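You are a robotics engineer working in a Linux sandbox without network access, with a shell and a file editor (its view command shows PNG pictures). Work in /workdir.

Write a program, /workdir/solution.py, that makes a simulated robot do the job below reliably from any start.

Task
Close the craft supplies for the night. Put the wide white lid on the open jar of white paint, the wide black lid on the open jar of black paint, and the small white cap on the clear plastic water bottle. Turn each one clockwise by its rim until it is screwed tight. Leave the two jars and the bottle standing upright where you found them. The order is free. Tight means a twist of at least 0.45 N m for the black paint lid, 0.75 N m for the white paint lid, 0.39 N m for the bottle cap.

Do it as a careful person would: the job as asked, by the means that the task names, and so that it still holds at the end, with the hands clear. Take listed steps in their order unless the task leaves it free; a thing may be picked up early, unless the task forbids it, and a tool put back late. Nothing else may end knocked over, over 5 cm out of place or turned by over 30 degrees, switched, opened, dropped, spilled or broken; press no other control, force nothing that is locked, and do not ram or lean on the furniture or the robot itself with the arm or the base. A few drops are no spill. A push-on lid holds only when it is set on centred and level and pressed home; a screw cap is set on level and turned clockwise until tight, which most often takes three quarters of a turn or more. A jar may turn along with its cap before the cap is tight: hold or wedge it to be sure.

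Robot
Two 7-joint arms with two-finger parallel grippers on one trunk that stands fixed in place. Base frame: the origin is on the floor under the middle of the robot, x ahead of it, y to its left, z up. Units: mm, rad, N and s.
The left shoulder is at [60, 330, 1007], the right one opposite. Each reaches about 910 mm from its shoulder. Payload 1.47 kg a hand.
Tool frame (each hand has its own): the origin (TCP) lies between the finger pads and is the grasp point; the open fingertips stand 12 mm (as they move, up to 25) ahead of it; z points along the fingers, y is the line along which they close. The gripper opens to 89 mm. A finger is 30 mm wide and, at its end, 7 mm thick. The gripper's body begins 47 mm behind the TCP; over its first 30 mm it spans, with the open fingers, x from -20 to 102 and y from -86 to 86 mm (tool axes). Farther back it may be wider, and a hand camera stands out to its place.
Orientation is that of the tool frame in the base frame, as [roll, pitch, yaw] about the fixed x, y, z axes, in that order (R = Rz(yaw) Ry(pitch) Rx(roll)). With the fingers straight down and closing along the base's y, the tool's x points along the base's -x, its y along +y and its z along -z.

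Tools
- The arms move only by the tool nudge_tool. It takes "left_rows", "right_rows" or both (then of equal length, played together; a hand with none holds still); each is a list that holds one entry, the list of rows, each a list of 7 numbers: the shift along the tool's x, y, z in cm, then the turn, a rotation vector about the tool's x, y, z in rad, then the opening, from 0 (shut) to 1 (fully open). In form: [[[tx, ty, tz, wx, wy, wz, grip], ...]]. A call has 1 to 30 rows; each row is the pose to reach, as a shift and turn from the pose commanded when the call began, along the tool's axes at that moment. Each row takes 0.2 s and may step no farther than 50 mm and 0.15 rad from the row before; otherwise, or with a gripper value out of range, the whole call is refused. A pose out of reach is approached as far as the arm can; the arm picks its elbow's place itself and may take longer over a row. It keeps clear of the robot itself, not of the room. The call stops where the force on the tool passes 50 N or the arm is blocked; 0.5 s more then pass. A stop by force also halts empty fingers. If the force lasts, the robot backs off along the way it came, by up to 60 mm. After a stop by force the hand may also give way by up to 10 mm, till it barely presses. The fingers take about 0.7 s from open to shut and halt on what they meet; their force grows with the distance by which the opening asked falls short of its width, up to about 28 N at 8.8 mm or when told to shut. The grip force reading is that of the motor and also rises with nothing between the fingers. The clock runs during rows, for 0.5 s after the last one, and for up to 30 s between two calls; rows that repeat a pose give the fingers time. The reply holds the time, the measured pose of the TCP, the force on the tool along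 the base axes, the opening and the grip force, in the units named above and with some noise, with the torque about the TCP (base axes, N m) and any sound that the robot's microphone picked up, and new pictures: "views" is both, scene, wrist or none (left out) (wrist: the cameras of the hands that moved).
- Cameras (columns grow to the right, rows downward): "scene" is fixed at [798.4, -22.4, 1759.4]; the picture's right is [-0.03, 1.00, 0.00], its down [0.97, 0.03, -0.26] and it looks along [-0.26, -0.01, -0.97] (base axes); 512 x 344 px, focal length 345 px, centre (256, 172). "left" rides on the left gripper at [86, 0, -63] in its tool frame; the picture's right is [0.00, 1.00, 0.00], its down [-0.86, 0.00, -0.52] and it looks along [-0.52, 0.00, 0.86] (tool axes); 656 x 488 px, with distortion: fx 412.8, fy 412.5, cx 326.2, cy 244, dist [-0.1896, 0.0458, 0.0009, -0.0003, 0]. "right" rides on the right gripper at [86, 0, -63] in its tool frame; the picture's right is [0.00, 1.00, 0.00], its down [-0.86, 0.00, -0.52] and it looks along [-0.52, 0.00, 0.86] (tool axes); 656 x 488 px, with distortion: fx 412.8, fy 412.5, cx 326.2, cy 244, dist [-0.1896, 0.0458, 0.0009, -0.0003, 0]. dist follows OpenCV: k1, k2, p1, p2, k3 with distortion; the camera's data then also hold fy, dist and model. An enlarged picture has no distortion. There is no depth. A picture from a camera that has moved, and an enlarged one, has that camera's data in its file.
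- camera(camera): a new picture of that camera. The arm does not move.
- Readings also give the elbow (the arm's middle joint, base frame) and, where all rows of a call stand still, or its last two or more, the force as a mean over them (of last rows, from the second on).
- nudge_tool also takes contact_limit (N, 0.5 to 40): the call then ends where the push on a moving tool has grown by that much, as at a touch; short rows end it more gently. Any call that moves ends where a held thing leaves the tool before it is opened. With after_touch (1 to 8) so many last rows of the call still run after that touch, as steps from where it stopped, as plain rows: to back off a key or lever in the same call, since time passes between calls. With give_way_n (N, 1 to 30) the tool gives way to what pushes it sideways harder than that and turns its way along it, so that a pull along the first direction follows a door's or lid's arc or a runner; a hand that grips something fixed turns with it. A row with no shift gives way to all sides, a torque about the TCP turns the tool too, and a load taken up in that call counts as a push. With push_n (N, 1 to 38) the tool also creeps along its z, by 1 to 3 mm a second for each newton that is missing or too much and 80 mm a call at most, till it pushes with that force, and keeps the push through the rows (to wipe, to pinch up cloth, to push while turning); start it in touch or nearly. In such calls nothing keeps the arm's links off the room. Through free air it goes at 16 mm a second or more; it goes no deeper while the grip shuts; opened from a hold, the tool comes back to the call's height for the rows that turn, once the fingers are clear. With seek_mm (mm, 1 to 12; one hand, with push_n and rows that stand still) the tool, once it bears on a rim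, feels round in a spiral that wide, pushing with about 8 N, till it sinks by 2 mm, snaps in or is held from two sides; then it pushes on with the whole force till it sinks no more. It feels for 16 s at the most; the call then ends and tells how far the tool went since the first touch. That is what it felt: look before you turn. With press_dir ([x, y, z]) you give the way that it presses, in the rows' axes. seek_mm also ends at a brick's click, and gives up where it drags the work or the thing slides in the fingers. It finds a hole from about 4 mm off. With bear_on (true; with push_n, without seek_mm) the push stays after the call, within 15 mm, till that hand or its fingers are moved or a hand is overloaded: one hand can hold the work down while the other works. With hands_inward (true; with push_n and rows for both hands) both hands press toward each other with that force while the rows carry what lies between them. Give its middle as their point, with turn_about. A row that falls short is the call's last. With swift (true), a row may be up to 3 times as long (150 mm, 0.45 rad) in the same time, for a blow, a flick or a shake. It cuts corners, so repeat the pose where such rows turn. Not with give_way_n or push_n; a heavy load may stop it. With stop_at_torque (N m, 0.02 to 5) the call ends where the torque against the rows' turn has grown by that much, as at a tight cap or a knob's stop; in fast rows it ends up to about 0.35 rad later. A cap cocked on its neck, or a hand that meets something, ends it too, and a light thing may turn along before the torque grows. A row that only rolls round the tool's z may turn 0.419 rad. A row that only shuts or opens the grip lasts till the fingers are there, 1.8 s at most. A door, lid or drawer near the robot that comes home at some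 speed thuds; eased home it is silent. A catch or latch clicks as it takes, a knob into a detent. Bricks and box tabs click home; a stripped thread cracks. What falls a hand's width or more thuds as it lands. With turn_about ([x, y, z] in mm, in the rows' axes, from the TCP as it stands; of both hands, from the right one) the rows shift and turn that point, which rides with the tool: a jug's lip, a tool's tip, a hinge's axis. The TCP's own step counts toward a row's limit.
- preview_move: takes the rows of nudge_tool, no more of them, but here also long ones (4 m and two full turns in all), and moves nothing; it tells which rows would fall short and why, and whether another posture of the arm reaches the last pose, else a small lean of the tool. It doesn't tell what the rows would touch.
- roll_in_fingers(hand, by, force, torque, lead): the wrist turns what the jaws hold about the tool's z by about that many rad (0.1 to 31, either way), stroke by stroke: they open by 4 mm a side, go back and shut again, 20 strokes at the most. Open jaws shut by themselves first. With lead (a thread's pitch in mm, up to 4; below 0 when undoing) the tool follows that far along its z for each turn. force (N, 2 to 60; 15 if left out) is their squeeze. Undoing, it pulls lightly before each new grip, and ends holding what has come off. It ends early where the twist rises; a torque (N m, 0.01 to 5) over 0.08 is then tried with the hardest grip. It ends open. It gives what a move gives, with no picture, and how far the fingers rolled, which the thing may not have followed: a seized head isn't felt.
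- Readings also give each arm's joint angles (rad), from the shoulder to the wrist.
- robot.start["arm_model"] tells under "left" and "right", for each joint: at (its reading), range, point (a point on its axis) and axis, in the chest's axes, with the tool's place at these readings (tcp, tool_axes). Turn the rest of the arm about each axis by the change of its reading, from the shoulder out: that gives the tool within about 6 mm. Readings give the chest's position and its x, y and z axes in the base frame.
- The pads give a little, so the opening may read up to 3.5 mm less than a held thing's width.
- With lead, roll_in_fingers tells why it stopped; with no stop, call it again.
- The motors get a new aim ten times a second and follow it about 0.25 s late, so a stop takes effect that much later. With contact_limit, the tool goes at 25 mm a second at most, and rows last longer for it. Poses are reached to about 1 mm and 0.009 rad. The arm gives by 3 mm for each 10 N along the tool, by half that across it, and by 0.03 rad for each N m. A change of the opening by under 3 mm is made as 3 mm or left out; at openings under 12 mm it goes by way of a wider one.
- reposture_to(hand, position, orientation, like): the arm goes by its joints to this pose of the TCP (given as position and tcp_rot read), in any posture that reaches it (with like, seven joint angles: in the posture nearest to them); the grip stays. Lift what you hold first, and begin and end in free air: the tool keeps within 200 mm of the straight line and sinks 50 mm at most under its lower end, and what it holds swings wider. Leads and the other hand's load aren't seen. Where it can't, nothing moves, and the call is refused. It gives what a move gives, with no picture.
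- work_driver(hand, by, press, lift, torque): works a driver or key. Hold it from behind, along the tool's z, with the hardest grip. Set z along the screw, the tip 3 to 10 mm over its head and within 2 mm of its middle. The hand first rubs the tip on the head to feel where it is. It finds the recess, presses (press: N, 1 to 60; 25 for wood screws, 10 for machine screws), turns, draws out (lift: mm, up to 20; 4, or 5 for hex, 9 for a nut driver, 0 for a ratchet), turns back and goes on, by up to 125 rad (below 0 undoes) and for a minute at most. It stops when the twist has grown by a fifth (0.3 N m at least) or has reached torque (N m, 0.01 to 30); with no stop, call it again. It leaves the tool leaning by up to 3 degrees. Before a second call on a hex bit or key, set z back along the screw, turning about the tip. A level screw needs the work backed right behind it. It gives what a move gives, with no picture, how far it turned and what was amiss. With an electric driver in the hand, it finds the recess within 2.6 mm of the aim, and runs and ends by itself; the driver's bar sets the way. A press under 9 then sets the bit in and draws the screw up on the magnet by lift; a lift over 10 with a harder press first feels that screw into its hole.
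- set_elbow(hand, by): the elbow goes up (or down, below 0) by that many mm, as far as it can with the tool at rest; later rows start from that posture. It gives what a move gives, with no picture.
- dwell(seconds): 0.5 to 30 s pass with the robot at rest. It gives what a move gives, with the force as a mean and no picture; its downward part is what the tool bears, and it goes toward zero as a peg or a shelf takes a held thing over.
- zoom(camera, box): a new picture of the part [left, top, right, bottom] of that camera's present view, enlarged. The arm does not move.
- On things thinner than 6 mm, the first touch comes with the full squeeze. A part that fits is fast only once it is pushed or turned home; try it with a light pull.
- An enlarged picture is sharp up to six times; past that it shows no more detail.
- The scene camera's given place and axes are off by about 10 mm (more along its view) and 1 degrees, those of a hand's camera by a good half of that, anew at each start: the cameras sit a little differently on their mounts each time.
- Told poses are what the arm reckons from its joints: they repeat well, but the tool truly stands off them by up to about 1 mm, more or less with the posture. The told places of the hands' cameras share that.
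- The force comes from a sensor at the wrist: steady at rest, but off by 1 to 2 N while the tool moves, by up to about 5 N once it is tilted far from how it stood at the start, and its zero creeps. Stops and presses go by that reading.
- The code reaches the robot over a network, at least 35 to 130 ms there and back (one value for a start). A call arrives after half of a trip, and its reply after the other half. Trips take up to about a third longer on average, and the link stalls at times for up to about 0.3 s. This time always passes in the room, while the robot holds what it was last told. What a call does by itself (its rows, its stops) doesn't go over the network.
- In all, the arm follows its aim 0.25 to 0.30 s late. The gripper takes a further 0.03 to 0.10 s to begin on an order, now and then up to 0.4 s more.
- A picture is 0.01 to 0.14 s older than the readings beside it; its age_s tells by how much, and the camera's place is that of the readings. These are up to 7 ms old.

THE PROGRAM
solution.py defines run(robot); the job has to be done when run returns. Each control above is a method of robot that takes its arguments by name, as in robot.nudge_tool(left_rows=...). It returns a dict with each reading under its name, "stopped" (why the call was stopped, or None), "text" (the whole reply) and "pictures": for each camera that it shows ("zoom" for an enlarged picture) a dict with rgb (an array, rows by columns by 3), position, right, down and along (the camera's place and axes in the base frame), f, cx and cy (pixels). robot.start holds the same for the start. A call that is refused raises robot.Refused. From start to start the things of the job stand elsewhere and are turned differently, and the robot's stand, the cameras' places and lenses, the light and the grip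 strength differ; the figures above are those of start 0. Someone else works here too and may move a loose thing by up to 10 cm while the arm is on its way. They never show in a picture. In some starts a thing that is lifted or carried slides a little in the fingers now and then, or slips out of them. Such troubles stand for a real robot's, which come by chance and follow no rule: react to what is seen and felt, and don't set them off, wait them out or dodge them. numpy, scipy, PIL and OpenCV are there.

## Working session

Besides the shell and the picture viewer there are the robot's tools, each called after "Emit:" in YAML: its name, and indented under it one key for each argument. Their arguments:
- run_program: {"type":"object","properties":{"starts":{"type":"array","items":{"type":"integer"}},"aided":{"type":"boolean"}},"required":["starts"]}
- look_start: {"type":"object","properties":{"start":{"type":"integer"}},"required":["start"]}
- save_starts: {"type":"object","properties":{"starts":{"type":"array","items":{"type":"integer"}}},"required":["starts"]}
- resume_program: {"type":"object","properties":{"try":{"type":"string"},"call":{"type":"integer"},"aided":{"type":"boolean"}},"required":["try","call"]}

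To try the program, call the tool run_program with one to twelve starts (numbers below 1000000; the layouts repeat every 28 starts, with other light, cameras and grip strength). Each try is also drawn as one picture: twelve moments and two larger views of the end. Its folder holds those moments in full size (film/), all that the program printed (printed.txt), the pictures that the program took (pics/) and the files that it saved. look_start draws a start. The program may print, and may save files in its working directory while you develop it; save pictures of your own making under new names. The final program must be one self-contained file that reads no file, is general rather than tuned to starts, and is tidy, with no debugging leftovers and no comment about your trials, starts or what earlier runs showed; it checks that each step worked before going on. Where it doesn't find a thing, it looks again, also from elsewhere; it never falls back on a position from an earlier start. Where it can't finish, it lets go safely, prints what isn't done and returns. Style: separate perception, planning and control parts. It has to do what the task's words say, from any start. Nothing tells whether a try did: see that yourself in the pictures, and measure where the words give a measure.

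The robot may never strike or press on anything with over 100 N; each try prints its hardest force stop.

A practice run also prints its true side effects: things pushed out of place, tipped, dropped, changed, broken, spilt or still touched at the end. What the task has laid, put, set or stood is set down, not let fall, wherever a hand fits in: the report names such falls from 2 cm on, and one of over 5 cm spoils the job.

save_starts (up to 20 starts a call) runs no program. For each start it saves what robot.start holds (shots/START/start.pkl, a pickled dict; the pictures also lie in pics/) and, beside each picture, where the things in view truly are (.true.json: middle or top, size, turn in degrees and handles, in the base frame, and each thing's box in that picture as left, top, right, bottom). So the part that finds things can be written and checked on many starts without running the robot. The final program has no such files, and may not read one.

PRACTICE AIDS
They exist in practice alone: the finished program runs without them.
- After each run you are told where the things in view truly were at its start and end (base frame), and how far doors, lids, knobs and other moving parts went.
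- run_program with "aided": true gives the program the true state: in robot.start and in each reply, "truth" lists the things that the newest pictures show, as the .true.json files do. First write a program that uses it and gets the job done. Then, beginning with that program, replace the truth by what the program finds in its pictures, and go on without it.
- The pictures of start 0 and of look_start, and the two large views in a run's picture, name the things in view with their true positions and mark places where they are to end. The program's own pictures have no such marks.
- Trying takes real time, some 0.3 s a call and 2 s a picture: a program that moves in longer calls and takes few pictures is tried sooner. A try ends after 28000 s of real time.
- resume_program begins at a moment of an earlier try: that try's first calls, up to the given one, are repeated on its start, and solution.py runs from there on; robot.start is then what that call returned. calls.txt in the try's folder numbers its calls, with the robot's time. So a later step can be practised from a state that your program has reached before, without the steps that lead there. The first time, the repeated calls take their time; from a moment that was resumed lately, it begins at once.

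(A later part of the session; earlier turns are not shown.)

```bash
cd /workdir && cat src/30_plan.py
```

```text
# =============================================================================
# Planning
# =============================================================================

MAST_PLACE = (-150.0, 0.0, 0.0)
MAST_RADIUS = 33.0
LEAST_BEND = 0.5


class Arm:
    """An arm's kinematics.  It follows a path as the robot does: by least joint motion."""

    def __init__(self, start, hand):
        model = start["arm_model"][hand]
        chest, turn = np.array(start["chest position"]), np.array(start["chest axes"]).T
        self.zero = np.array(model["at"])
        self.limits = np.array(model["range"])
        self.axes = unit(np.array(model["axis"]) @ turn.T)
        self.points = np.array(model["point"]) @ turn.T + chest
        self.tcp = turn @ model["tcp"] + chest
        self.tool = turn @ np.array(model["tool_axes"]).T
        self.cross = np.cross(np.eye(3), self.axes[:, None, :])
        self.shoulder, self.mast = self.points[0], chest + turn @ MAST_PLACE
        self.side = np.sign(self.shoulder[1])
        self.home = np.r_[self.shoulder + [270.0, 70.0 * self.side, 70.0], 0.0, rad(70)]
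        self.home_joints = self.solve(np.array([0, -0.6, 0, 2.3, 0, 1.1, 0.0]), self.home, 60)[0]
        self.lookouts = [np.r_[self.shoulder + [ahead, -inward * self.side, 70.0], -self.side * rad(turn), rad(tilt)]
                         for ahead, inward, turn, tilt in ((500, 80, 10, 25), (460, 160, 50, 30), (340, 30, 60, 35))]

    def frames(self, joints):
        """The TCP, the tool's axes, and each joint's axis and a point on it."""
        angle = (joints - self.zero)[:, None, None]
        turns = np.eye(3) + np.sin(angle) * self.cross + (1 - np.cos(angle)) * self.cross @ self.cross
        shifts = self.points - (turns @ self.points[:, :, None])[:, :, 0]
        turn, shift = np.eye(3), np.zeros(3)
        axes, points = np.empty((7, 3)), np.empty((7, 3))
        for i in range(7):
            axes[i], points[i] = turn @ self.axes[i], turn @ self.points[i] + shift
            turn, shift = turn @ turns[i], shift + turn @ shifts[i]
        return turn @ self.tcp + shift, turn @ self.tool, axes, points

    def solve(self, joints, pose, rounds=5):
        """The joints nearest to the given ones that reach the pose, with their frames."""
        goal = axes_of(*pose[3:])
        for _ in range(rounds):
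            tcp, tool, axes, points = self.frames(joints)
            turn = goal @ tool.T
            error = np.r_[(pose[:3] - tcp) / 300, (turn - turn.T)[[2, 0, 1], [1, 2, 0]] / 2]
            if np.abs(error).max() < 3e-3:
                return joints, axes, points
            arms = (tcp - points) / 300
            moves = axes[:, [1, 2, 0]] * arms[:, [2, 0, 1]] - axes[:, [2, 0, 1]] * arms[:, [1, 2, 0]]
            jacobian = np.hstack([moves, axes])
            step = jacobian @ np.linalg.solve(jacobian.T @ jacobian + 3e-4 * np.eye(6), error)
            joints = joints + step * min(1.0, 0.3 / np.abs(step).max())
        return None

    def leeway(self, joints, links):
        """The least of the links' gaps to the mast, in mm, and the joints' to their ends, in hundredths of a rad."""
        to_end = min((joints - self.limits[:, 0]).min(), (self.limits[:, 1] - joints).min(), joints[3] - LEAST_BEND)
        to_mast = (np.hypot(*(links[:, :2] - self.mast[:2]).T) - links[:, 3]).min() - MAST_RADIUS
        return min(100 * to_end, to_mast)

    def follow(self, joints, waypoints, room, margin=12.0):
        """The joints with which the arm ends a way, or None if it can't go it with a margin to spare."""
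        swept, least = [], min(margin, self.leeway(joints, link_spheres(*self.frames(joints)[2:])) - 1.0)
        for pose in densify(waypoints):
            found = self.solve(joints, pose)
            if found is None or np.abs(found[0] - joints).max() > 0.45:
                return None
            joints = found[0]
            swept.append(link_spheres(*found[1:]))
            if self.leeway(joints, swept[-1]) < least:
                return None
        return joints if room.is_clear(np.vstack(swept), margin, 0.4 * margin) else None

    def spheres(self, joints, opening):
        """The whole arm with its column and its hand."""
        tcp, tool, axes, points = self.frames(joints)
        hand = hand_spheres(opening)
        column = [np.r_[self.shoulder - depth * UP, 90.0] for depth in (0, 70, 140, 210)]
        return np.vstack([*column, link_spheres(axes, points), np.c_[hand[:, :3] @ tool.T + tcp, hand[:, 3]]])

    def radial(self, point):
        """The heading that points from the shoulder to the point."""
        return bearing(np.asarray(point)[:2] - self.shoulder[:2])


# Spheres that cover the links: the joint that they ride on, their shift along the forearm and along
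# that joint's axis, and their radius.
LINK_SPHERES = np.array([(5, 0, -22, 50), (5, 0, 15, 48), (5, 0, 60, 48), (5, 50, 64, 42), (5, 100, 48, 46),
                         (5, 145, 18, 50), (5, 200, 0, 54), (5, 255, 0, 54), (5, 310, 0, 58),
                         (3, 0, -25, 60), (3, 0, 60, 62), (3, -70, 75, 52)])


def link_spheres(axes, points):
    """Rows of [x, y, z, radius] that cover the links from the shoulder to the flange."""
    joints, along, across, radii = LINK_SPHERES.T
    shoulder, elbow, wrist, flange = points[[1, 3, 5, 6]]
    axes = axes * np.sign(axes[4] @ (elbow - wrist))  # the arms are mirror images
    motor = flange + axes[6] * ((wrist - flange) @ axes[6])
    centres = [*(points[joints] + along[:, None] * axes[4] + across[:, None] * axes[joints]),
               motor, motor + 0.25 * (motor - flange), (motor + wrist) / 2,
               *(shoulder + part * (elbow - shoulder) for part in (0.25, 0.5, 0.75))]
    return np.c_[centres, [*radii, 46, 48, 54, 66, 66, 66]]


def hand_spheres(opening):
    """Rows of [x, y, z, radius] in the tool frame that cover the gripper and its camera."""
    half, tip, knuckle = opening / 2, fingertip(opening), 48 + 0.34 * opening
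    rows = []
    for side in (-1, 1):
        rows += [(x, side * (half + 3.5), tip - 3.5, 3.5) for x in (-11.5, -4, 4, 11.5)]
        rows += [(x, side * (half + 6.5), tip - back, 7) for x in (-8, 8) for back in (17, 30, 43)]
        rows += [(0, side * knuckle, -58, 11), (0, side * (half + 12 + knuckle) / 2, -42, 11)]
        rows += [(x, side * y, -59, 13) for x in (-14, 14) for y in (13, 39)]
        rows += [(0, side * 23, z, radius) for z, radius in ((-78, 32), (-105, 34), (-130, 36))]
        rows += [(-50, side * 8, z, 9) for z in (-92, -111)]
    rows += [(0, 0, -165, 42), (0, 0, -190, 42), (94, 0, -83, 20), (72, 0, -102, 9), (52, 0, -114, 9)]
    return np.array(rows, float)


def placed(spheres, poses):
    """Spheres of the tool frame at each of the poses, as one list."""
    poses = np.atleast_2d(poses)
    centres = spheres[:, :3] @ axes_of(poses[:, 3], poses[:, 4]).transpose(0, 2, 1) + poses[:, None, :3]
    return np.c_[centres.reshape(-1, 3), np.tile(spheres[:, 3], len(poses))]


@dataclass(frozen=True)
class Grip:
    """How a hand takes an upright thing: its axis, at a height, lies at a point of the tool."""
    shape: Shape
    height: float
    tilt: float
    point: tuple
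    opening: float
    standoff: float

    def pose(self, foot, heading):
        return pose_at(foot + self.height * UP, np.array(self.point), heading, self.tilt)

    def foot(self, pose):
        """Where the held thing's foot is, with the hand at a pose."""
        return pose[:3] + axes_of(*pose[3:]) @ self.point - self.height * UP

    def load(self):
        """Spheres in the tool frame that cover the held thing."""
        rows, bottom = [], 0.0
        for radius, top in self.shape.outline:
            rows += [((radius - 6) * np.cos(a), (radius - 6) * np.sin(a), z - self.height, 6.5)
                     for z in np.linspace(bottom + 6.5, top - 6.5, int((top - bottom) / 30) + 2)
                     for a in np.linspace(0, 2 * np.pi, 10, endpoint=False)]
            bottom = top
        rows = np.array(rows)
        return np.c_[rows[:, :3] @ axes_of(0.0, self.tilt) + self.point, rows[:, 3]]

    def loaded_hand(self):
        return np.vstack([hand_spheres(2 * self.shape.radius), self.load()])


def lid_grip(shape, lean):
    """The pads' ends on the rim; the hand leans to its camera's side."""
    across = np.sign(lean) * min(7.0, abs(lean) * 25)
    dip = (15 - abs(across)) * np.sin(abs(lean))
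    ahead = fingertip(2 * shape.radius) - (shape.height / 2 - 1.0 - dip) / np.cos(lean)
    return Grip(shape, shape.height / 2, np.pi / 2 + lean, (across, 0.0, ahead), 2 * shape.radius + 20, 65.0)


def body_grip(shape, height, tilt, ahead=10.0):
    return Grip(shape, height, rad(tilt), (0.0, 0.0, ahead), FULL_OPENING, 90.0)


HOLDS = {JAR: [body_grip(JAR, 30, 23, 12)],
         BOTTLE: [body_grip(BOTTLE, 95, 10), body_grip(BOTTLE, 75, 20)]}
CARRIES = {JAR: [body_grip(JAR, 36, tilt) for tilt in (90, 70, 50)] + [body_grip(JAR, 32, 30)],
           BOTTLE: [body_grip(BOTTLE, 95, tilt) for tilt in (10, 20)]}
LEANS = {LID: [rad(20), rad(28)], CAP: [rad(20), rad(10)]}
HOVER = 28.0
LID_LIFT = 40.0
CARRY_LIFTS = (12.0, 24.0, 40.0)


@dataclass
class Room:
    """What a moving hand has to keep clear of."""
    table: float
    feet: dict
    clutter: "Clutter"
    robot: np.ndarray = field(default_factory=lambda: np.zeros((0, 4)))

    def without(self, *names):
        return replace(self, feet={n: f for n, f in self.feet.items() if n not in names})

    def moved(self, name, foot):
        return replace(self, feet={**self.feet, name: foot})

    def beside(self, spheres):
        return replace(self, robot=spheres)

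    def is_clear(self, spheres, margin, floor=-0.5):
        centres, radii = spheres[:, :3], spheres[:, 3]
        heights = centres[:, 2] - self.table
        if (heights - radii).min() < floor:
            return False
        for name, foot in self.feet.items():
            distances = np.hypot(*(centres[:, :2] - foot[:2]).T)
            for radius, top in SHAPES[name].outline:
                top += foot[2] - self.table + 3
                gaps = np.hypot(np.maximum(distances - radius, 0), np.maximum(heights - top, 0))
                if (gaps - radii).min() < margin:
                    return False
        if (self.clutter.gaps(centres[:, :2], heights) - radii).min() < margin:
            return False
        if len(self.robot):
            low, high = self.robot[:, :3].min(0) - 170, self.robot[:, :3].max(0) + 170
            near = spheres[((centres > low) & (centres < high)).all(1)]
            gaps = cdist(near[:, :3], self.robot[:, :3]) - near[:, 3:] - self.robot[:, 3]
            fingers = (near[:, 3:] < 8) & (self.robot[:, 3] < 8)
            if (gaps < np.where(fingers, 0.0, max(margin, 12.0))).any():
                return False
        return True


@dataclass
class Route:
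    """Waypoints that an arm can follow, and the joints with which it arrives."""
    waypoints: list
    joints: np.ndarray


def check_route(arm, joints, waypoints, body, room, margin):
    """The route, if the arm can follow it with the given spheres at its tool, else None."""
    if not room.is_clear(placed(body, densify(waypoints, 20.0)), margin):
        return None
    joints = arm.follow(joints, waypoints, room)
    return None if joints is None else Route(list(waypoints), joints)


def find_route(arm, joints, start, goal, body, room, level=False):
    """A way between two poses: straight, over a higher level or round by the side."""
    def at_height(pose, z):
        return np.r_[pose[:2], max(z, pose[2]), pose[3:]]

    def detours():
        yield []
        top, middle = max(start[2], goal[2]), (start + goal) / 2
        if not level:
            for rise in (0, 50, 110, 180):
                yield [at_height(start, top + rise), at_height(goal, top + rise)]
                yield [at_height(goal, goal[2] + rise + 40)]
            for back, rise in product((70, 140), (30, 110)):
                yield [shifted(backed(goal, back), rise * UP)]
                yield [shifted(backed(start, back), rise * UP)]
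        for distance, angle in product((70, 140, 210), np.arange(8) * np.pi / 4):
            aside = distance * np.array([np.cos(angle), np.sin(angle), 0])
            yield [shifted(middle, aside)]
            yield [shifted(start, aside), shifted(goal, aside)]
            yield [shifted(start, aside)]
            yield [shifted(goal, aside)]

    ends = placed(body, [start, goal])
    margins = [m for m in (22.0, 12.0, 5.0) if room.is_clear(ends, m)]
    for margin in margins[:2]:
        for vias in detours():
            route = check_route(arm, joints, [start, *vias, goal], body, room, margin)
            if route:
                return route
    return None


def within_reach(arm, pose):
    """A quick test on the wrist's distance from the shoulder."""
    along = axes_of(*pose[3:])[:, 2]
    behind = pose[:3] - 247 * along - arm.shoulder
    lengthwise = behind @ along
    sideways = np.linalg.norm(behind - lengthwise * along)
    return 170 < np.hypot(lengthwise, sideways - 76) < 643


def headings_about(middle, spread, step=15):
    """Headings round the given one, the nearest first."""
    return [middle + rad(d) for d in sorted(range(-spread, spread + 1, step), key=abs)]


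@dataclass
class Grasp:
    """How a hand takes a thing.  The way leads from its home to the standoff; the joints are those at the grasp."""
    hand: str
    name: str
    grip: Grip
    heading: float
    way: list
    joints: np.ndarray

    def ends_like(self, hand, standoff):
        gap = standoff - self.way[-1]
        return hand == self.hand and np.linalg.norm(gap[:3]) < 12.0 and np.linalg.norm(gap[3:]) < 0.1


@dataclass
class Closing:
    """How a container is held and its lid turned, from the stroke's first heading to its last.

    The way leads the turning hand over the container: from the pick of the lid,
    or from its home if the lid is on already.
    """
    job: Job
    hold: Grasp
    grip: Grip
    stroke: tuple
    pick: "Grasp | None"
    way: list


@dataclass
class Carry:
    """How a container is taken, and the way along which it is carried once lifted."""
    pick: Grasp
    way: list

    def turn(self):
        return self.way[-1][3] - self.pick.heading


class Planner:
    """Finds grasps and ways that the arms can manage, leaving out the grasps that have failed."""

    def __init__(self, start):
        self.arms = {hand: Arm(start, hand) for hand in HANDS}
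        self.failed = []

    def with_other_home(self, room, hand):
        arm = self.arms[other(hand)]
        return room.beside(arm.spheres(arm.home_joints, FULL_OPENING))

    def nearer_first(self, point):
        return sorted(HANDS, key=lambda hand: np.linalg.norm(point[:2] - self.arms[hand].shoulder[:2]))

    def plan_grasp(self, hand, grip, name, heading, room):
        arm, goal = self.arms[hand], grip.pose(room.feet[name], heading)
        standoff, body = backed(goal, grip.standoff), hand_spheres(grip.opening)
        if any(grasp.ends_like(hand, standoff) for grasp in self.failed):
            return None
        if not (within_reach(arm, goal) and within_reach(arm, standoff)
                and room.without(name).is_clear(placed(body, densify([standoff, goal], 15.0)), 6.0)):
            return None
        route = find_route(arm, arm.home_joints, arm.home, standoff, body, room)
        last = route and check_route(arm, route.joints, [standoff, goal], body, room.without(name), 6.0)
        return last and Grasp(hand, name, grip, heading, route.waypoints[1:], last.joints)

    def plan_closing(self, job, room):
        """A way to close the container where it stands, or None."""
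        foot, shape = room.feet[job.container], SHAPES[job.container]
        for turner in self.nearer_first(room.feet.get(job.lid, foot)):
            holder = other(turner)
            arm = self.arms[holder]
            grips = [lid_grip(SHAPES[job.lid], lean) for lean in LEANS[SHAPES[job.lid]]]
            grips = [grip for grip in grips if self.may_turn(turner, job, grip, room)]
            for body, heading in product(HOLDS[shape] if grips else (), headings_about(-arm.side * rad(70), 60)):
                hold = self.plan_grasp(holder, body, job.container, heading, self.with_other_home(room, holder))
                for grip in grips if hold else ():
                    closing = self.plan_turning(job, hold, grip, room.beside(arm.spheres(hold.joints, 2 * shape.radius)))
                    if closing:
                        return closing
        return None

    def may_turn(self, hand, job, grip, room):
        """A quick test whether the hand gets over the container and at the lid."""
        arm = self.arms[hand]
        above = room.feet[job.container] + (SHAPES[job.container].height + HOVER) * UP
        if not any(within_reach(arm, grip.pose(above, arm.side * rad(angle))) for angle in (40, 70, 100)):
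            return False
        return job.lid not in room.feet or any(self.picks(hand, job.lid, grip, 0.0, room))

    def picks(self, hand, name, grip, wanted, room):
        """The ways to pick up a lid, those nearest to a heading first."""
        headings = headings_about(self.arms[hand].radial(room.feet[name]), 150)
        for heading in sorted(headings, key=lambda heading: abs(heading - wanted)):
            pick = self.plan_grasp(hand, grip, name, heading, room)
            if pick:
                yield pick

    def plan_turning(self, job, hold, grip, room):
        hand = other(hold.hand)
        arm, rim = self.arms[hand], room.feet[job.container] + SHAPES[job.container].height * UP
        seat = rim - (SHAPES[job.lid].height - 2.5) * UP
        body, free = hand_spheres(grip.opening), room.without(job.container, job.lid)
        for sweep, middle in product((rad(80), rad(55), rad(35)), headings_about(hold.heading, 30)):
            stroke = middle + sweep / 2, middle - sweep / 2
            turning = [grip.pose(seat, heading) for heading in np.linspace(*stroke, 9)]
            hover = grip.pose(rim + HOVER * UP, stroke[0])
            poses = [hover, *turning, *(backed(pose, grip.standoff) for pose in turning)]
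            if not (all(within_reach(arm, pose) for pose in poses) and free.is_clear(placed(body, poses), 10.0)):
                continue
            entry = find_route(arm, arm.home_joints, arm.home, hover, body, room.without(job.lid))
            if not (entry and check_route(arm, entry.joints, [hover, *turning], body, free, 10.0)):
                continue
            if job.lid not in room.feet:
                return Closing(job, hold, grip, stroke, None, entry.waypoints[1:])
            for pick in self.picks(hand, job.lid, grip, stroke[0], room):
                route = plan_lid_carry(arm, pick.joints, grip.pose(room.feet[job.lid], pick.heading), hover,
                                       grip, room.without(job.lid))
                if route and check_route(arm, route.joints, [hover, *turning], body, free, 10.0):
                    return Closing(job, hold, grip, stroke, pick, route.waypoints[1:])
        return None

    def plan_carry(self, name, spot, turns, room):
        """A way to take a container to a spot, turned by one of the given angles, or None."""
        foot = room.feet[name]

        @cache
        def grasp(hand, grip, heading, at_spot):
            clear = self.with_other_home(room.moved(name, spot if at_spot else foot), hand)
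            return self.plan_grasp(hand, grip, name, heading, clear)

        for lift, grip, hand in product(CARRY_LIFTS, CARRIES[SHAPES[name]], self.nearer_first((foot + spot) / 2)):
            arm = self.arms[hand]
            outward = np.linalg.norm(spot - arm.shoulder) > np.linalg.norm(foot - arm.shoulder)
            for far, turn in product(headings_about(arm.radial(spot if outward else foot), 90), turns):
                first, last = (far - turn, far) if outward else (far, far + turn)
                if grasp(hand, grip, far, outward) and grasp(hand, grip, first, False) and grasp(hand, grip, last, True):
                    pick = grasp(hand, grip, first, False)
                    route = plan_level_carry(arm, pick.joints, grip.pose(foot, first), grip.pose(spot, last),
                                             lift, grip, self.with_other_home(room, hand).without(name))
                    if route:
                        return Carry(pick, route.waypoints)
        return None

    def free_spots(self, name, room):
        """Bare places between the arms, those with most room and shortest way first."""
        spots = []
        for x, y in product(np.arange(380.0, 621, 40), np.arange(-160.0, 161, 40)):
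            spot = np.array([x, y, room.table])
            gap = min([np.linalg.norm((foot - spot)[:2]) - SHAPES[n].radius
                       for n, foot in room.feet.items() if n != name]
                      + [room.clutter.bare_radius(spot)])
            way = np.linalg.norm(spot - room.feet[name])
            if gap > 55 and way > 30:
                spots.append((0.3 * way + 0.2 * abs(y) - min(gap, 130), tuple(spot)))
        return [np.array(spot) for _, spot in sorted(spots)]

    def plan_work_spot(self, job, room):
        """A way to take the container to a spot where it can be closed and from where it can be put back, or None."""
        name = job.container
        for spot in self.free_spots(name, room):
            there = room.moved(name, spot)
            carry = self.plan_closing(job, there) and self.plan_carry(name, spot, rad([0, 25, -25, 50, -50]), room)
            if carry and self.plan_return(name, room.feet[name], carry.turn(), there.without(job.lid)):
                return carry
        return None

    def plan_return(self, name, place, turned, room):
        """A way to put a container back as it stood, or None."""
        return self.plan_carry(name, place, rad([0, 10, -10]) - turned, room)


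def plan_lid_carry(arm, joints, start, goal, grip, room):
    """From the table straight up, then on to the goal with the lid in the fingers."""
    raised = shifted(start, LID_LIFT * UP)
    lift = check_route(arm, joints, [start, raised], grip.loaded_hand(), room, 4.0)
    route = lift and find_route(arm, lift.joints, raised, goal, grip.loaded_hand(), room)
    return route and Route([start, *route.waypoints], route.joints)


def plan_level_carry(arm, joints, start, goal, height, grip, room):
    """The lifted part of a way low over the table, round whatever stands there."""
    body, raised, above = grip.loaded_hand(), shifted(start, height * UP), shifted(goal, height * UP)
    lift = check_route(arm, joints, [start, raised], body, room, 4.0)
    route = lift and find_route(arm, lift.joints, raised, above, body, room, level=True)
    return route and check_route(arm, route.joints, [above, goal], body, room, 4.0) and route


class RimSearch:
    """Where to try a lid next: the odds of each offset at which it might drop over the rim."""
    STEP = 0.25

    def __init__(self):
        line = np.arange(-7.0, 7.1, self.STEP)
        self.offsets = np.stack(np.broadcast_arrays(line[:, None], line, 0.0), -1)
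        self.odds = (1 + (self.offsets ** 2).sum(-1) / 5.0) ** -2.5

    def best(self):
        return self.offsets.reshape(-1, 3)[blurred(self.odds, 0.6 / self.STEP).argmax()]

    def missed(self, offset):
        distances = np.linalg.norm((self.offsets - offset)[..., :2], axis=-1)
        self.odds *= 1 - 0.95 * np.exp(-(distances / 1.0) ** 4)
```

```bash
cd /workdir && cat src/40_ctrl.py src/50_skills.py
```

```text
# =============================================================================
# Control: moving the hands
# =============================================================================

class Hands:
    """Moves the hands along poses and keeps the newest readings."""

    def __init__(self, robot):
        self.robot = robot
        self.readings = dict(robot.start)
        self.opening = {hand: FULL_OPENING for hand in HANDS}
        self.heading = {hand: 0.0 for hand in HANDS}

    def note(self, reply):
        self.readings.update(reply)
        return reply

    def frame(self, hand):
        return (np.array(self.readings[f"{hand}_position"], float),
                Rotation.from_euler("xyz", self.readings[f"{hand}_tcp_rot"]).as_matrix())

    def pose(self, hand):
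        position, tool = self.frame(hand)
        heading = np.arctan2(tool[0, 1], -tool[1, 1])
        heading = self.heading[hand] + wrap(heading - self.heading[hand])
        return np.r_[position, heading, np.arctan2(-tool[2, 2], tool[2, 0])]

    def joints(self, hand):
        return np.array(self.readings[f"{hand}_joint angles"], float)

    def width(self, hand):
        return float(self.readings[f"{hand}_width"])

    def twist(self, hand, axis):
        """The torque on the hand about an upright line; it is positive while the hand turns something clockwise."""
        lever = (self.frame(hand)[0] - axis) / 1000
        return float(self.readings[f"{hand}_wrist_torque"][2] + np.cross(lever, self.readings[f"{hand}_ft_force"])[2])

    def play(self, hand, poses, **options):
        """One call of rows; tells whether it was stopped."""
        position, tool = self.frame(hand)
        poses = np.atleast_2d(poses)
        turns = Rotation.from_matrix(tool.T @ axes_of(poses[:, 3], poses[:, 4])).as_rotvec()
        rows = np.c_[(poses[:, :3] - position) @ tool / 10, turns,
                     np.full(len(poses), self.opening[hand] / FULL_OPENING)]
        reply = self.note(self.robot.nudge_tool(**{f"{hand}_rows": [rows.tolist()]}, **options))
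        self.heading[hand] = poses[-1, 3]
        return bool(reply["stopped"])

    def move(self, hand, waypoints, step=30.0, turn=0.12):
        """Through the waypoints, with a short halt at each so that no corner is cut."""
        corners = [self.pose(hand), *waypoints]
        poses = np.vstack([np.vstack([densify(leg, step, turn), leg[1]])
                           for leg in zip(corners[:-1], corners[1:])])
        for part in np.array_split(poses, int(np.ceil(len(poses) / 24))):
            if self.play(hand, part):
                raise Trouble(f"the {hand} hand was stopped: {self.readings['stopped']}")
            if np.linalg.norm((self.pose(hand) - part[-1])[:3]) > 8:
                raise Trouble(f"the {hand} hand fell short of its aim")

    def rise(self, hand, z):
        """Straight up to a height, or as far as the arm gets."""
        pose = self.pose(hand)
        self.play(hand, densify([pose, shifted(pose, max(z - pose[2], 0.0) * UP)]))

    def feel(self, hand, goal, limit, step=4.0):
        """Slowly toward the goal; tells whether the hand met something."""
        poses = densify([self.pose(hand), goal], step)
        return any(self.play(hand, part, contact_limit=limit)
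                   for part in np.array_split(poses, int(np.ceil(len(poses) / 30))))

    def rest(self, hand):
        rows = [[0.0] * 6 + [self.opening[hand] / FULL_OPENING]] * 3
        return self.note(self.robot.nudge_tool(**{f"{hand}_rows": [rows]}))

    def weigh(self, hand):
        """The downward force on the hand at rest."""
        return -float(self.rest(hand)[f"{hand}_ft_force"][2])

    def set_opening(self, hand, opening):
        self.opening[hand] = opening
        self.rest(hand)

    def reposture(self, hand, pose, joints):
        """To a pose by the joints.  Where the robot finds no way, it may find one with the elbow raised."""
        orientation = Rotation.from_matrix(axes_of(*pose[3:])).as_euler("xyz")
        for _ in range(6):
            try:
                self.note(self.robot.reposture_to(hand=hand, position=pose[:3].tolist(),
                                                  orientation=orientation.tolist(), like=joints.tolist()))
            except self.robot.Refused:
                self.note(self.robot.set_elbow(hand=hand, by=60.0))
            else:
                self.heading[hand] = pose[3]
                return
        raise Trouble(f"the {hand} arm finds no way to its resting posture")
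# =============================================================================
# Control: the single steps
# =============================================================================

SINK = {LID: 6.0, CAP: 9.3}
THREAD_LEAD = 3.5
CARRY_LEG = 30.0


@dataclass
class Load:
    """What a hand has lifted, and the pose at which it took it."""
    name: str
    grip: Grip
    taken_at: np.ndarray


class Skills:
    """The single steps of the job.  Each raises Trouble if it does not work out.

    closed holds the containers that have their lids on, and loose the feet of those
    whose lids are not tight yet.  For each hand, loads tells what it has lifted, and
    around the grip and the foot of a standing thing that is between its fingers.
    """

    def __init__(self, robot):
        self.hands, self.eyes, self.planner = Hands(robot), Eyes(robot), Planner(robot.start)
        self.closed, self.loose = set(), {}
        self.loads, self.around = {}, {}

    # Looking

    def look_round(self, hand):
        """Views of the table from the hand's lookouts; the hand stays at the last."""
        views = []
        for pose in self.planner.arms[hand].lookouts:
            self.hands.move(hand, [pose])
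            views.append(self.eyes.hand_view(hand))
        return views

    def calibrate(self):
        views, finger_shots = {}, {}
        for hand in HANDS:
            views[hand] = self.look_round(hand)
            wide = brightest_of(views[hand]), self.hands.frame(hand), self.hands.width(hand)
            self.hands.set_opening(hand, 36.0)
            finger_shots[hand] = [wide, (self.eyes.hand_view(hand), self.hands.frame(hand), self.hands.width(hand))]
            self.park(hand)
        self.eyes.calibrate(views, finger_shots)

    def survey(self):
        """The room as it is now, with the hands at home.  What the scene camera misses, the hands look for."""
        scene = self.eyes.scene_view()
        for name, foot in list(self.loose.items()):
            fallen = self.eyes.things_in(scene, [LID_OF[name]], ()).values()
            if any(np.linalg.norm((lid - foot)[:2]) > 50.0 for lid in fallen):
                self.closed.remove(name)
                del self.loose[name]
        wanted = [name for name in SHAPES if name not in map(LID_OF.get, self.closed)]
        feet = self.eyes.things_in(scene, wanted, self.closed)
        for hand in HANDS:
            if len(feet) < len(wanted):
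                for view in self.look_round(hand):
                    feet = {**self.eyes.things_in(self.eyes.overhead(view), wanted, self.closed), **feet}
                self.park(hand)
        return Room(self.eyes.table, feet, Clutter(scene, self.eyes.overviews, self.eyes.table, feet))

    # Taking and leaving

    def reach(self, plan, room, onward=()):
        """Bring the open fingers round a thing, looking for it twice on the way; gives its foot.

        The robot may have placed its elbow otherwise than planned, so the rest of the way is checked anew.
        """
        hand, name, grip = plan.hand, plan.name, plan.grip
        self.hands.opening[hand] = grip.opening
        self.hands.move(hand, plan.way)
        rest = [plan.way[-1], grip.pose(room.feet[name], plan.heading), *onward]
        if self.planner.arms[hand].follow(self.hands.joints(hand), rest, room.without(name), 0.0) is None:
            raise Trouble(f"the {hand} arm has no room in the posture that it has taken")
        foot = self.eyes.locate(hand, name, self.closed, room.feet[name])
        self.around[hand] = grip, foot
        self.hands.move(hand, [backed(grip.pose(foot, plan.heading), grip.standoff - 35.0)], 12.0)
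        foot = self.eyes.locate(hand, name, self.closed, foot)
        self.enclose(hand, name, grip, foot, plan.heading)
        return foot

    def enclose(self, hand, name, grip, foot, heading):
        self.around[hand] = grip, foot
        if self.hands.feel(hand, grip.pose(foot, heading), 3.0, 5.0):
            raise Trouble(f"the {hand} hand met something on its way to the {name}")

    def holds(self, hand, name):
        return abs(self.hands.width(hand) + 1.0 - 2 * SHAPES[name].radius) < 4.5

    def check_hold(self, hand, name):
        if not self.holds(hand, name):
            raise Trouble(f"the {hand} hand does not hold the {name}")

    def shut_on(self, hand, name):
        self.hands.set_opening(hand, 0.0)
        self.check_hold(hand, name)

    def take(self, plan, way):
        """Shut the fingers on a thing to lift it; gives the way, begun straight above the hand."""
        self.shut_on(plan.hand, plan.name)
        start = self.hands.pose(plan.hand)
        self.loads[plan.hand] = Load(plan.name, plan.grip, start)
        del self.around[plan.hand]
        return [np.r_[start[:2], way[0][2], start[3:]], *way[1:]]

    def carry(self, plan):
        """Carry the container between the fingers in short legs, with a check after each, and set it down."""
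        hand, name, grip = plan.pick.hand, plan.pick.name, plan.pick.grip
        tare = self.hands.weigh(hand)
        way = self.take(plan.pick, plan.way)
        try:
            for leg, pose in enumerate([way[0], *densify(way, CARRY_LEG, 0.15)]):
                self.hands.move(hand, [pose], 10.0, 0.05)
                borne = self.hands.weigh(hand) - tare > 0.45 * grip.shape.weight
                in_sight = leg == 0 and grip.tilt < rad(60)
                if not borne or in_sight and self.eyes.sag(hand, name, self.closed, grip.foot(pose)) > 14.0:
                    raise Slip(f"the {name} slid down in the fingers")
        finally:
            self.set_down(hand)

    def set_down(self, hand):
        """Lower the load, if it is still in the fingers, until something bears it, and let go."""
        load, pose = self.loads[hand], self.hands.pose(hand)
        if self.holds(hand, load.name):
            self.hands.feel(hand, np.r_[pose[:2], load.taken_at[2] - 10.0, pose[3:]], 3.0, 2.0)
        self.release(hand)

    def release(self, hand):
        grip = self.loads.pop(hand).grip
        self.around[hand] = grip, grip.foot(self.hands.pose(hand))
        self.hands.set_opening(hand, grip.opening)

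    def put_back(self, hand, room):
        """Return a lid to where it was taken, if it is still in the fingers."""
        load = self.loads[hand]
        if self.holds(hand, load.name):
            raised, above = shifted(self.hands.pose(hand), HOVER * UP), shifted(load.taken_at, LID_LIFT * UP)
            route = find_route(self.planner.arms[hand], self.hands.joints(hand), raised, above,
                               load.grip.loaded_hand(), room.without(load.name))
            over = [raised, np.r_[above[:2], max(above[2], raised[2]), above[3:]]]
            self.hands.move(hand, route.waypoints if route else over, 20.0, 0.1)
        self.set_down(hand)

    def withdraw(self, hand, room):
        """Put down what the hand carries, let go, and bring the hand home."""
        arms, second = self.planner.arms, other(hand)
        room = room.beside(arms[second].spheres(self.hands.joints(second), self.hands.width(second)))
        if hand in self.loads:
            self.put_back(hand, room)
        if hand in self.around:
            grip, foot = self.around.pop(hand)
            self.hands.set_opening(hand, grip.opening)
            self.hands.move(hand, [backed(grip.pose(foot, self.hands.pose(hand)[3]), grip.standoff)], 10.0)
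        pose, home = self.hands.pose(hand), arms[hand].home
        if np.linalg.norm((pose - home)[:3]) > 10.0:
            route = find_route(arms[hand], self.hands.joints(hand), pose, home,
                               hand_spheres(self.hands.width(hand)), room)
            if route:
                self.hands.move(hand, route.waypoints[1:])
            else:
                self.hands.rise(hand, home[2])
            self.park(hand)

    def park(self, hand):
        arm = self.planner.arms[hand]
        self.hands.reposture(hand, arm.home, arm.home_joints)
        self.hands.set_opening(hand, FULL_OPENING)

    def let_go(self):
        """Set down any load right where it is, and open both hands."""
        for hand in HANDS:
            if hand in self.loads:
                self.set_down(hand)
            self.hands.set_opening(hand, FULL_OPENING)

    # Closing

    def close(self, plan, room):
        """Hold a container, put its lid on unless it is on already, and screw it tight."""
        job, turner = plan.job, other(plan.hold.hand)
        foot = self.reach(plan.hold, room)
        self.shut_on(plan.hold.hand, job.container)
        if plan.pick:
            self.reach(plan.pick, room, plan.way)
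            self.hands.move(turner, self.take(plan.pick, plan.way), 20.0, 0.1)
            lid = self.set_on(plan, self.eyes.look_again(turner, job.container, foot))
            self.closed.add(job.container)
            self.loose[job.container] = foot
        else:
            self.hands.opening[turner] = plan.grip.opening
            self.hands.move(turner, plan.way)
            seated = foot + (SHAPES[job.container].height - SINK[plan.grip.shape] - 1.0) * UP
            lid = self.eyes.locate(turner, job.lid, (), seated)
            self.enclose(turner, job.lid, plan.grip, lid, plan.stroke[0])
        self.screw_tight(plan, lid)
        del self.loose[job.container]

    def set_on(self, plan, foot):
        """Tap the lid on the rim, here and there, until it drops over it; gives the lid's foot.

        Two taps well off the middle come first: they tell how high the rim is, and
        whether the lid still sits level in the fingers.
        """
        job, hand, grip, heading = plan.job, plan.pick.hand, plan.grip, plan.stroke[0]
        rim = np.r_[foot[:2], grip.foot(self.loads[hand].taken_at)[2] + SHAPES[job.container].height]
        aside = 4.5 * np.array([np.cos(heading), np.sin(heading), 0.0])
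        levels = [self.tap(hand, rim + side * aside, heading, 12.0)[2] for side in (1, -1)]
        rim[2], search = np.mean(levels), RimSearch()
        while np.ptp(levels) < 3.0 and len(levels) < 40:
            reached = self.tap(hand, rim + search.best(), heading, 4.0)
            if min(levels) - reached[2] > 0.6 * SINK[grip.shape]:
                self.release(hand)
                return reached
            levels.append(reached[2])
            search.missed(reached - rim)
        raise Trouble(f"the {job.lid} does not go on as it sits in the fingers")

    def tap(self, hand, spot, heading, gap):
        """Lower the held lid from a gap above a spot until it touches; gives its foot."""
        load, pose = self.loads[hand], self.hands.pose(hand)
        self.check_hold(hand, load.name)
        above = load.grip.pose(spot + gap * UP, heading)
        self.hands.move(hand, [np.r_[pose[:2], max(pose[2], above[2]), pose[3:]], above], 12.0)
        if not self.hands.feel(hand, shifted(above, -(gap + 18.0) * UP), 3.0, 2.0):
            raise Trouble(f"the {load.name} finds no rim to rest on")
        return load.grip.foot(self.hands.pose(hand))

    def screw_tight(self, plan, lid):
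        """Turn the lid, whose foot is given, stroke by stroke until it is tight."""
        job, hand, grip, (first, last) = plan.job, other(plan.hold.hand), plan.grip, plan.stroke
        turned, snug = 0.0, False
        while turned < 3 * np.pi:
            foot = lid - THREAD_LEAD * min(turned / (2 * np.pi), 0.8) * UP
            self.around[hand] = grip, foot
            self.hands.set_opening(hand, 2 * grip.shape.radius + 12.0)
            back = densify([self.hands.pose(hand), grip.pose(foot, first)], turn=0.13)[:, 3]
            self.hands.play(hand, [grip.pose(foot, heading) for heading in [*back, first]])
            zero = self.hands.twist(hand, foot)
            self.shut_on(hand, job.lid)
            if snug and self.tighten(hand, foot, zero, job.twist, last):
                return
            snug = not snug and self.stroke(hand, foot, first - last)
            turned += first - self.hands.pose(hand)[3]
        raise Trouble(f"the {job.lid} does not get tight")

    def stroke(self, hand, axis, sweep):
        """Turn clockwise with a light push, following the thread; tells whether the twist rose."""
        start, angles = self.hands.pose(hand), np.linspace(0, sweep, int(sweep / 0.07) + 2)[1:]
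        return self.hands.play(hand, [shifted(swung(start, axis, -angle), -(0.5 + THREAD_LEAD * angle / (2 * np.pi)) * UP)
                                      for angle in angles], stop_at_torque=0.15)

    def tighten(self, hand, axis, zero, needed, last):
        """Turn on in small steps, reading the twist after each; tells whether it got tight."""
        twists = [0.0]
        while self.hands.pose(hand)[3] > last:
            self.hands.play(hand, [swung(self.hands.pose(hand), axis, -0.025)] * 3)
            twists.append(self.hands.twist(hand, axis) - zero)
            if min(twists[-2:]) > 1.15 * needed + 0.03 or sum(twist > 1.05 * needed for twist in twists) >= 8:
                return True
        return False
```

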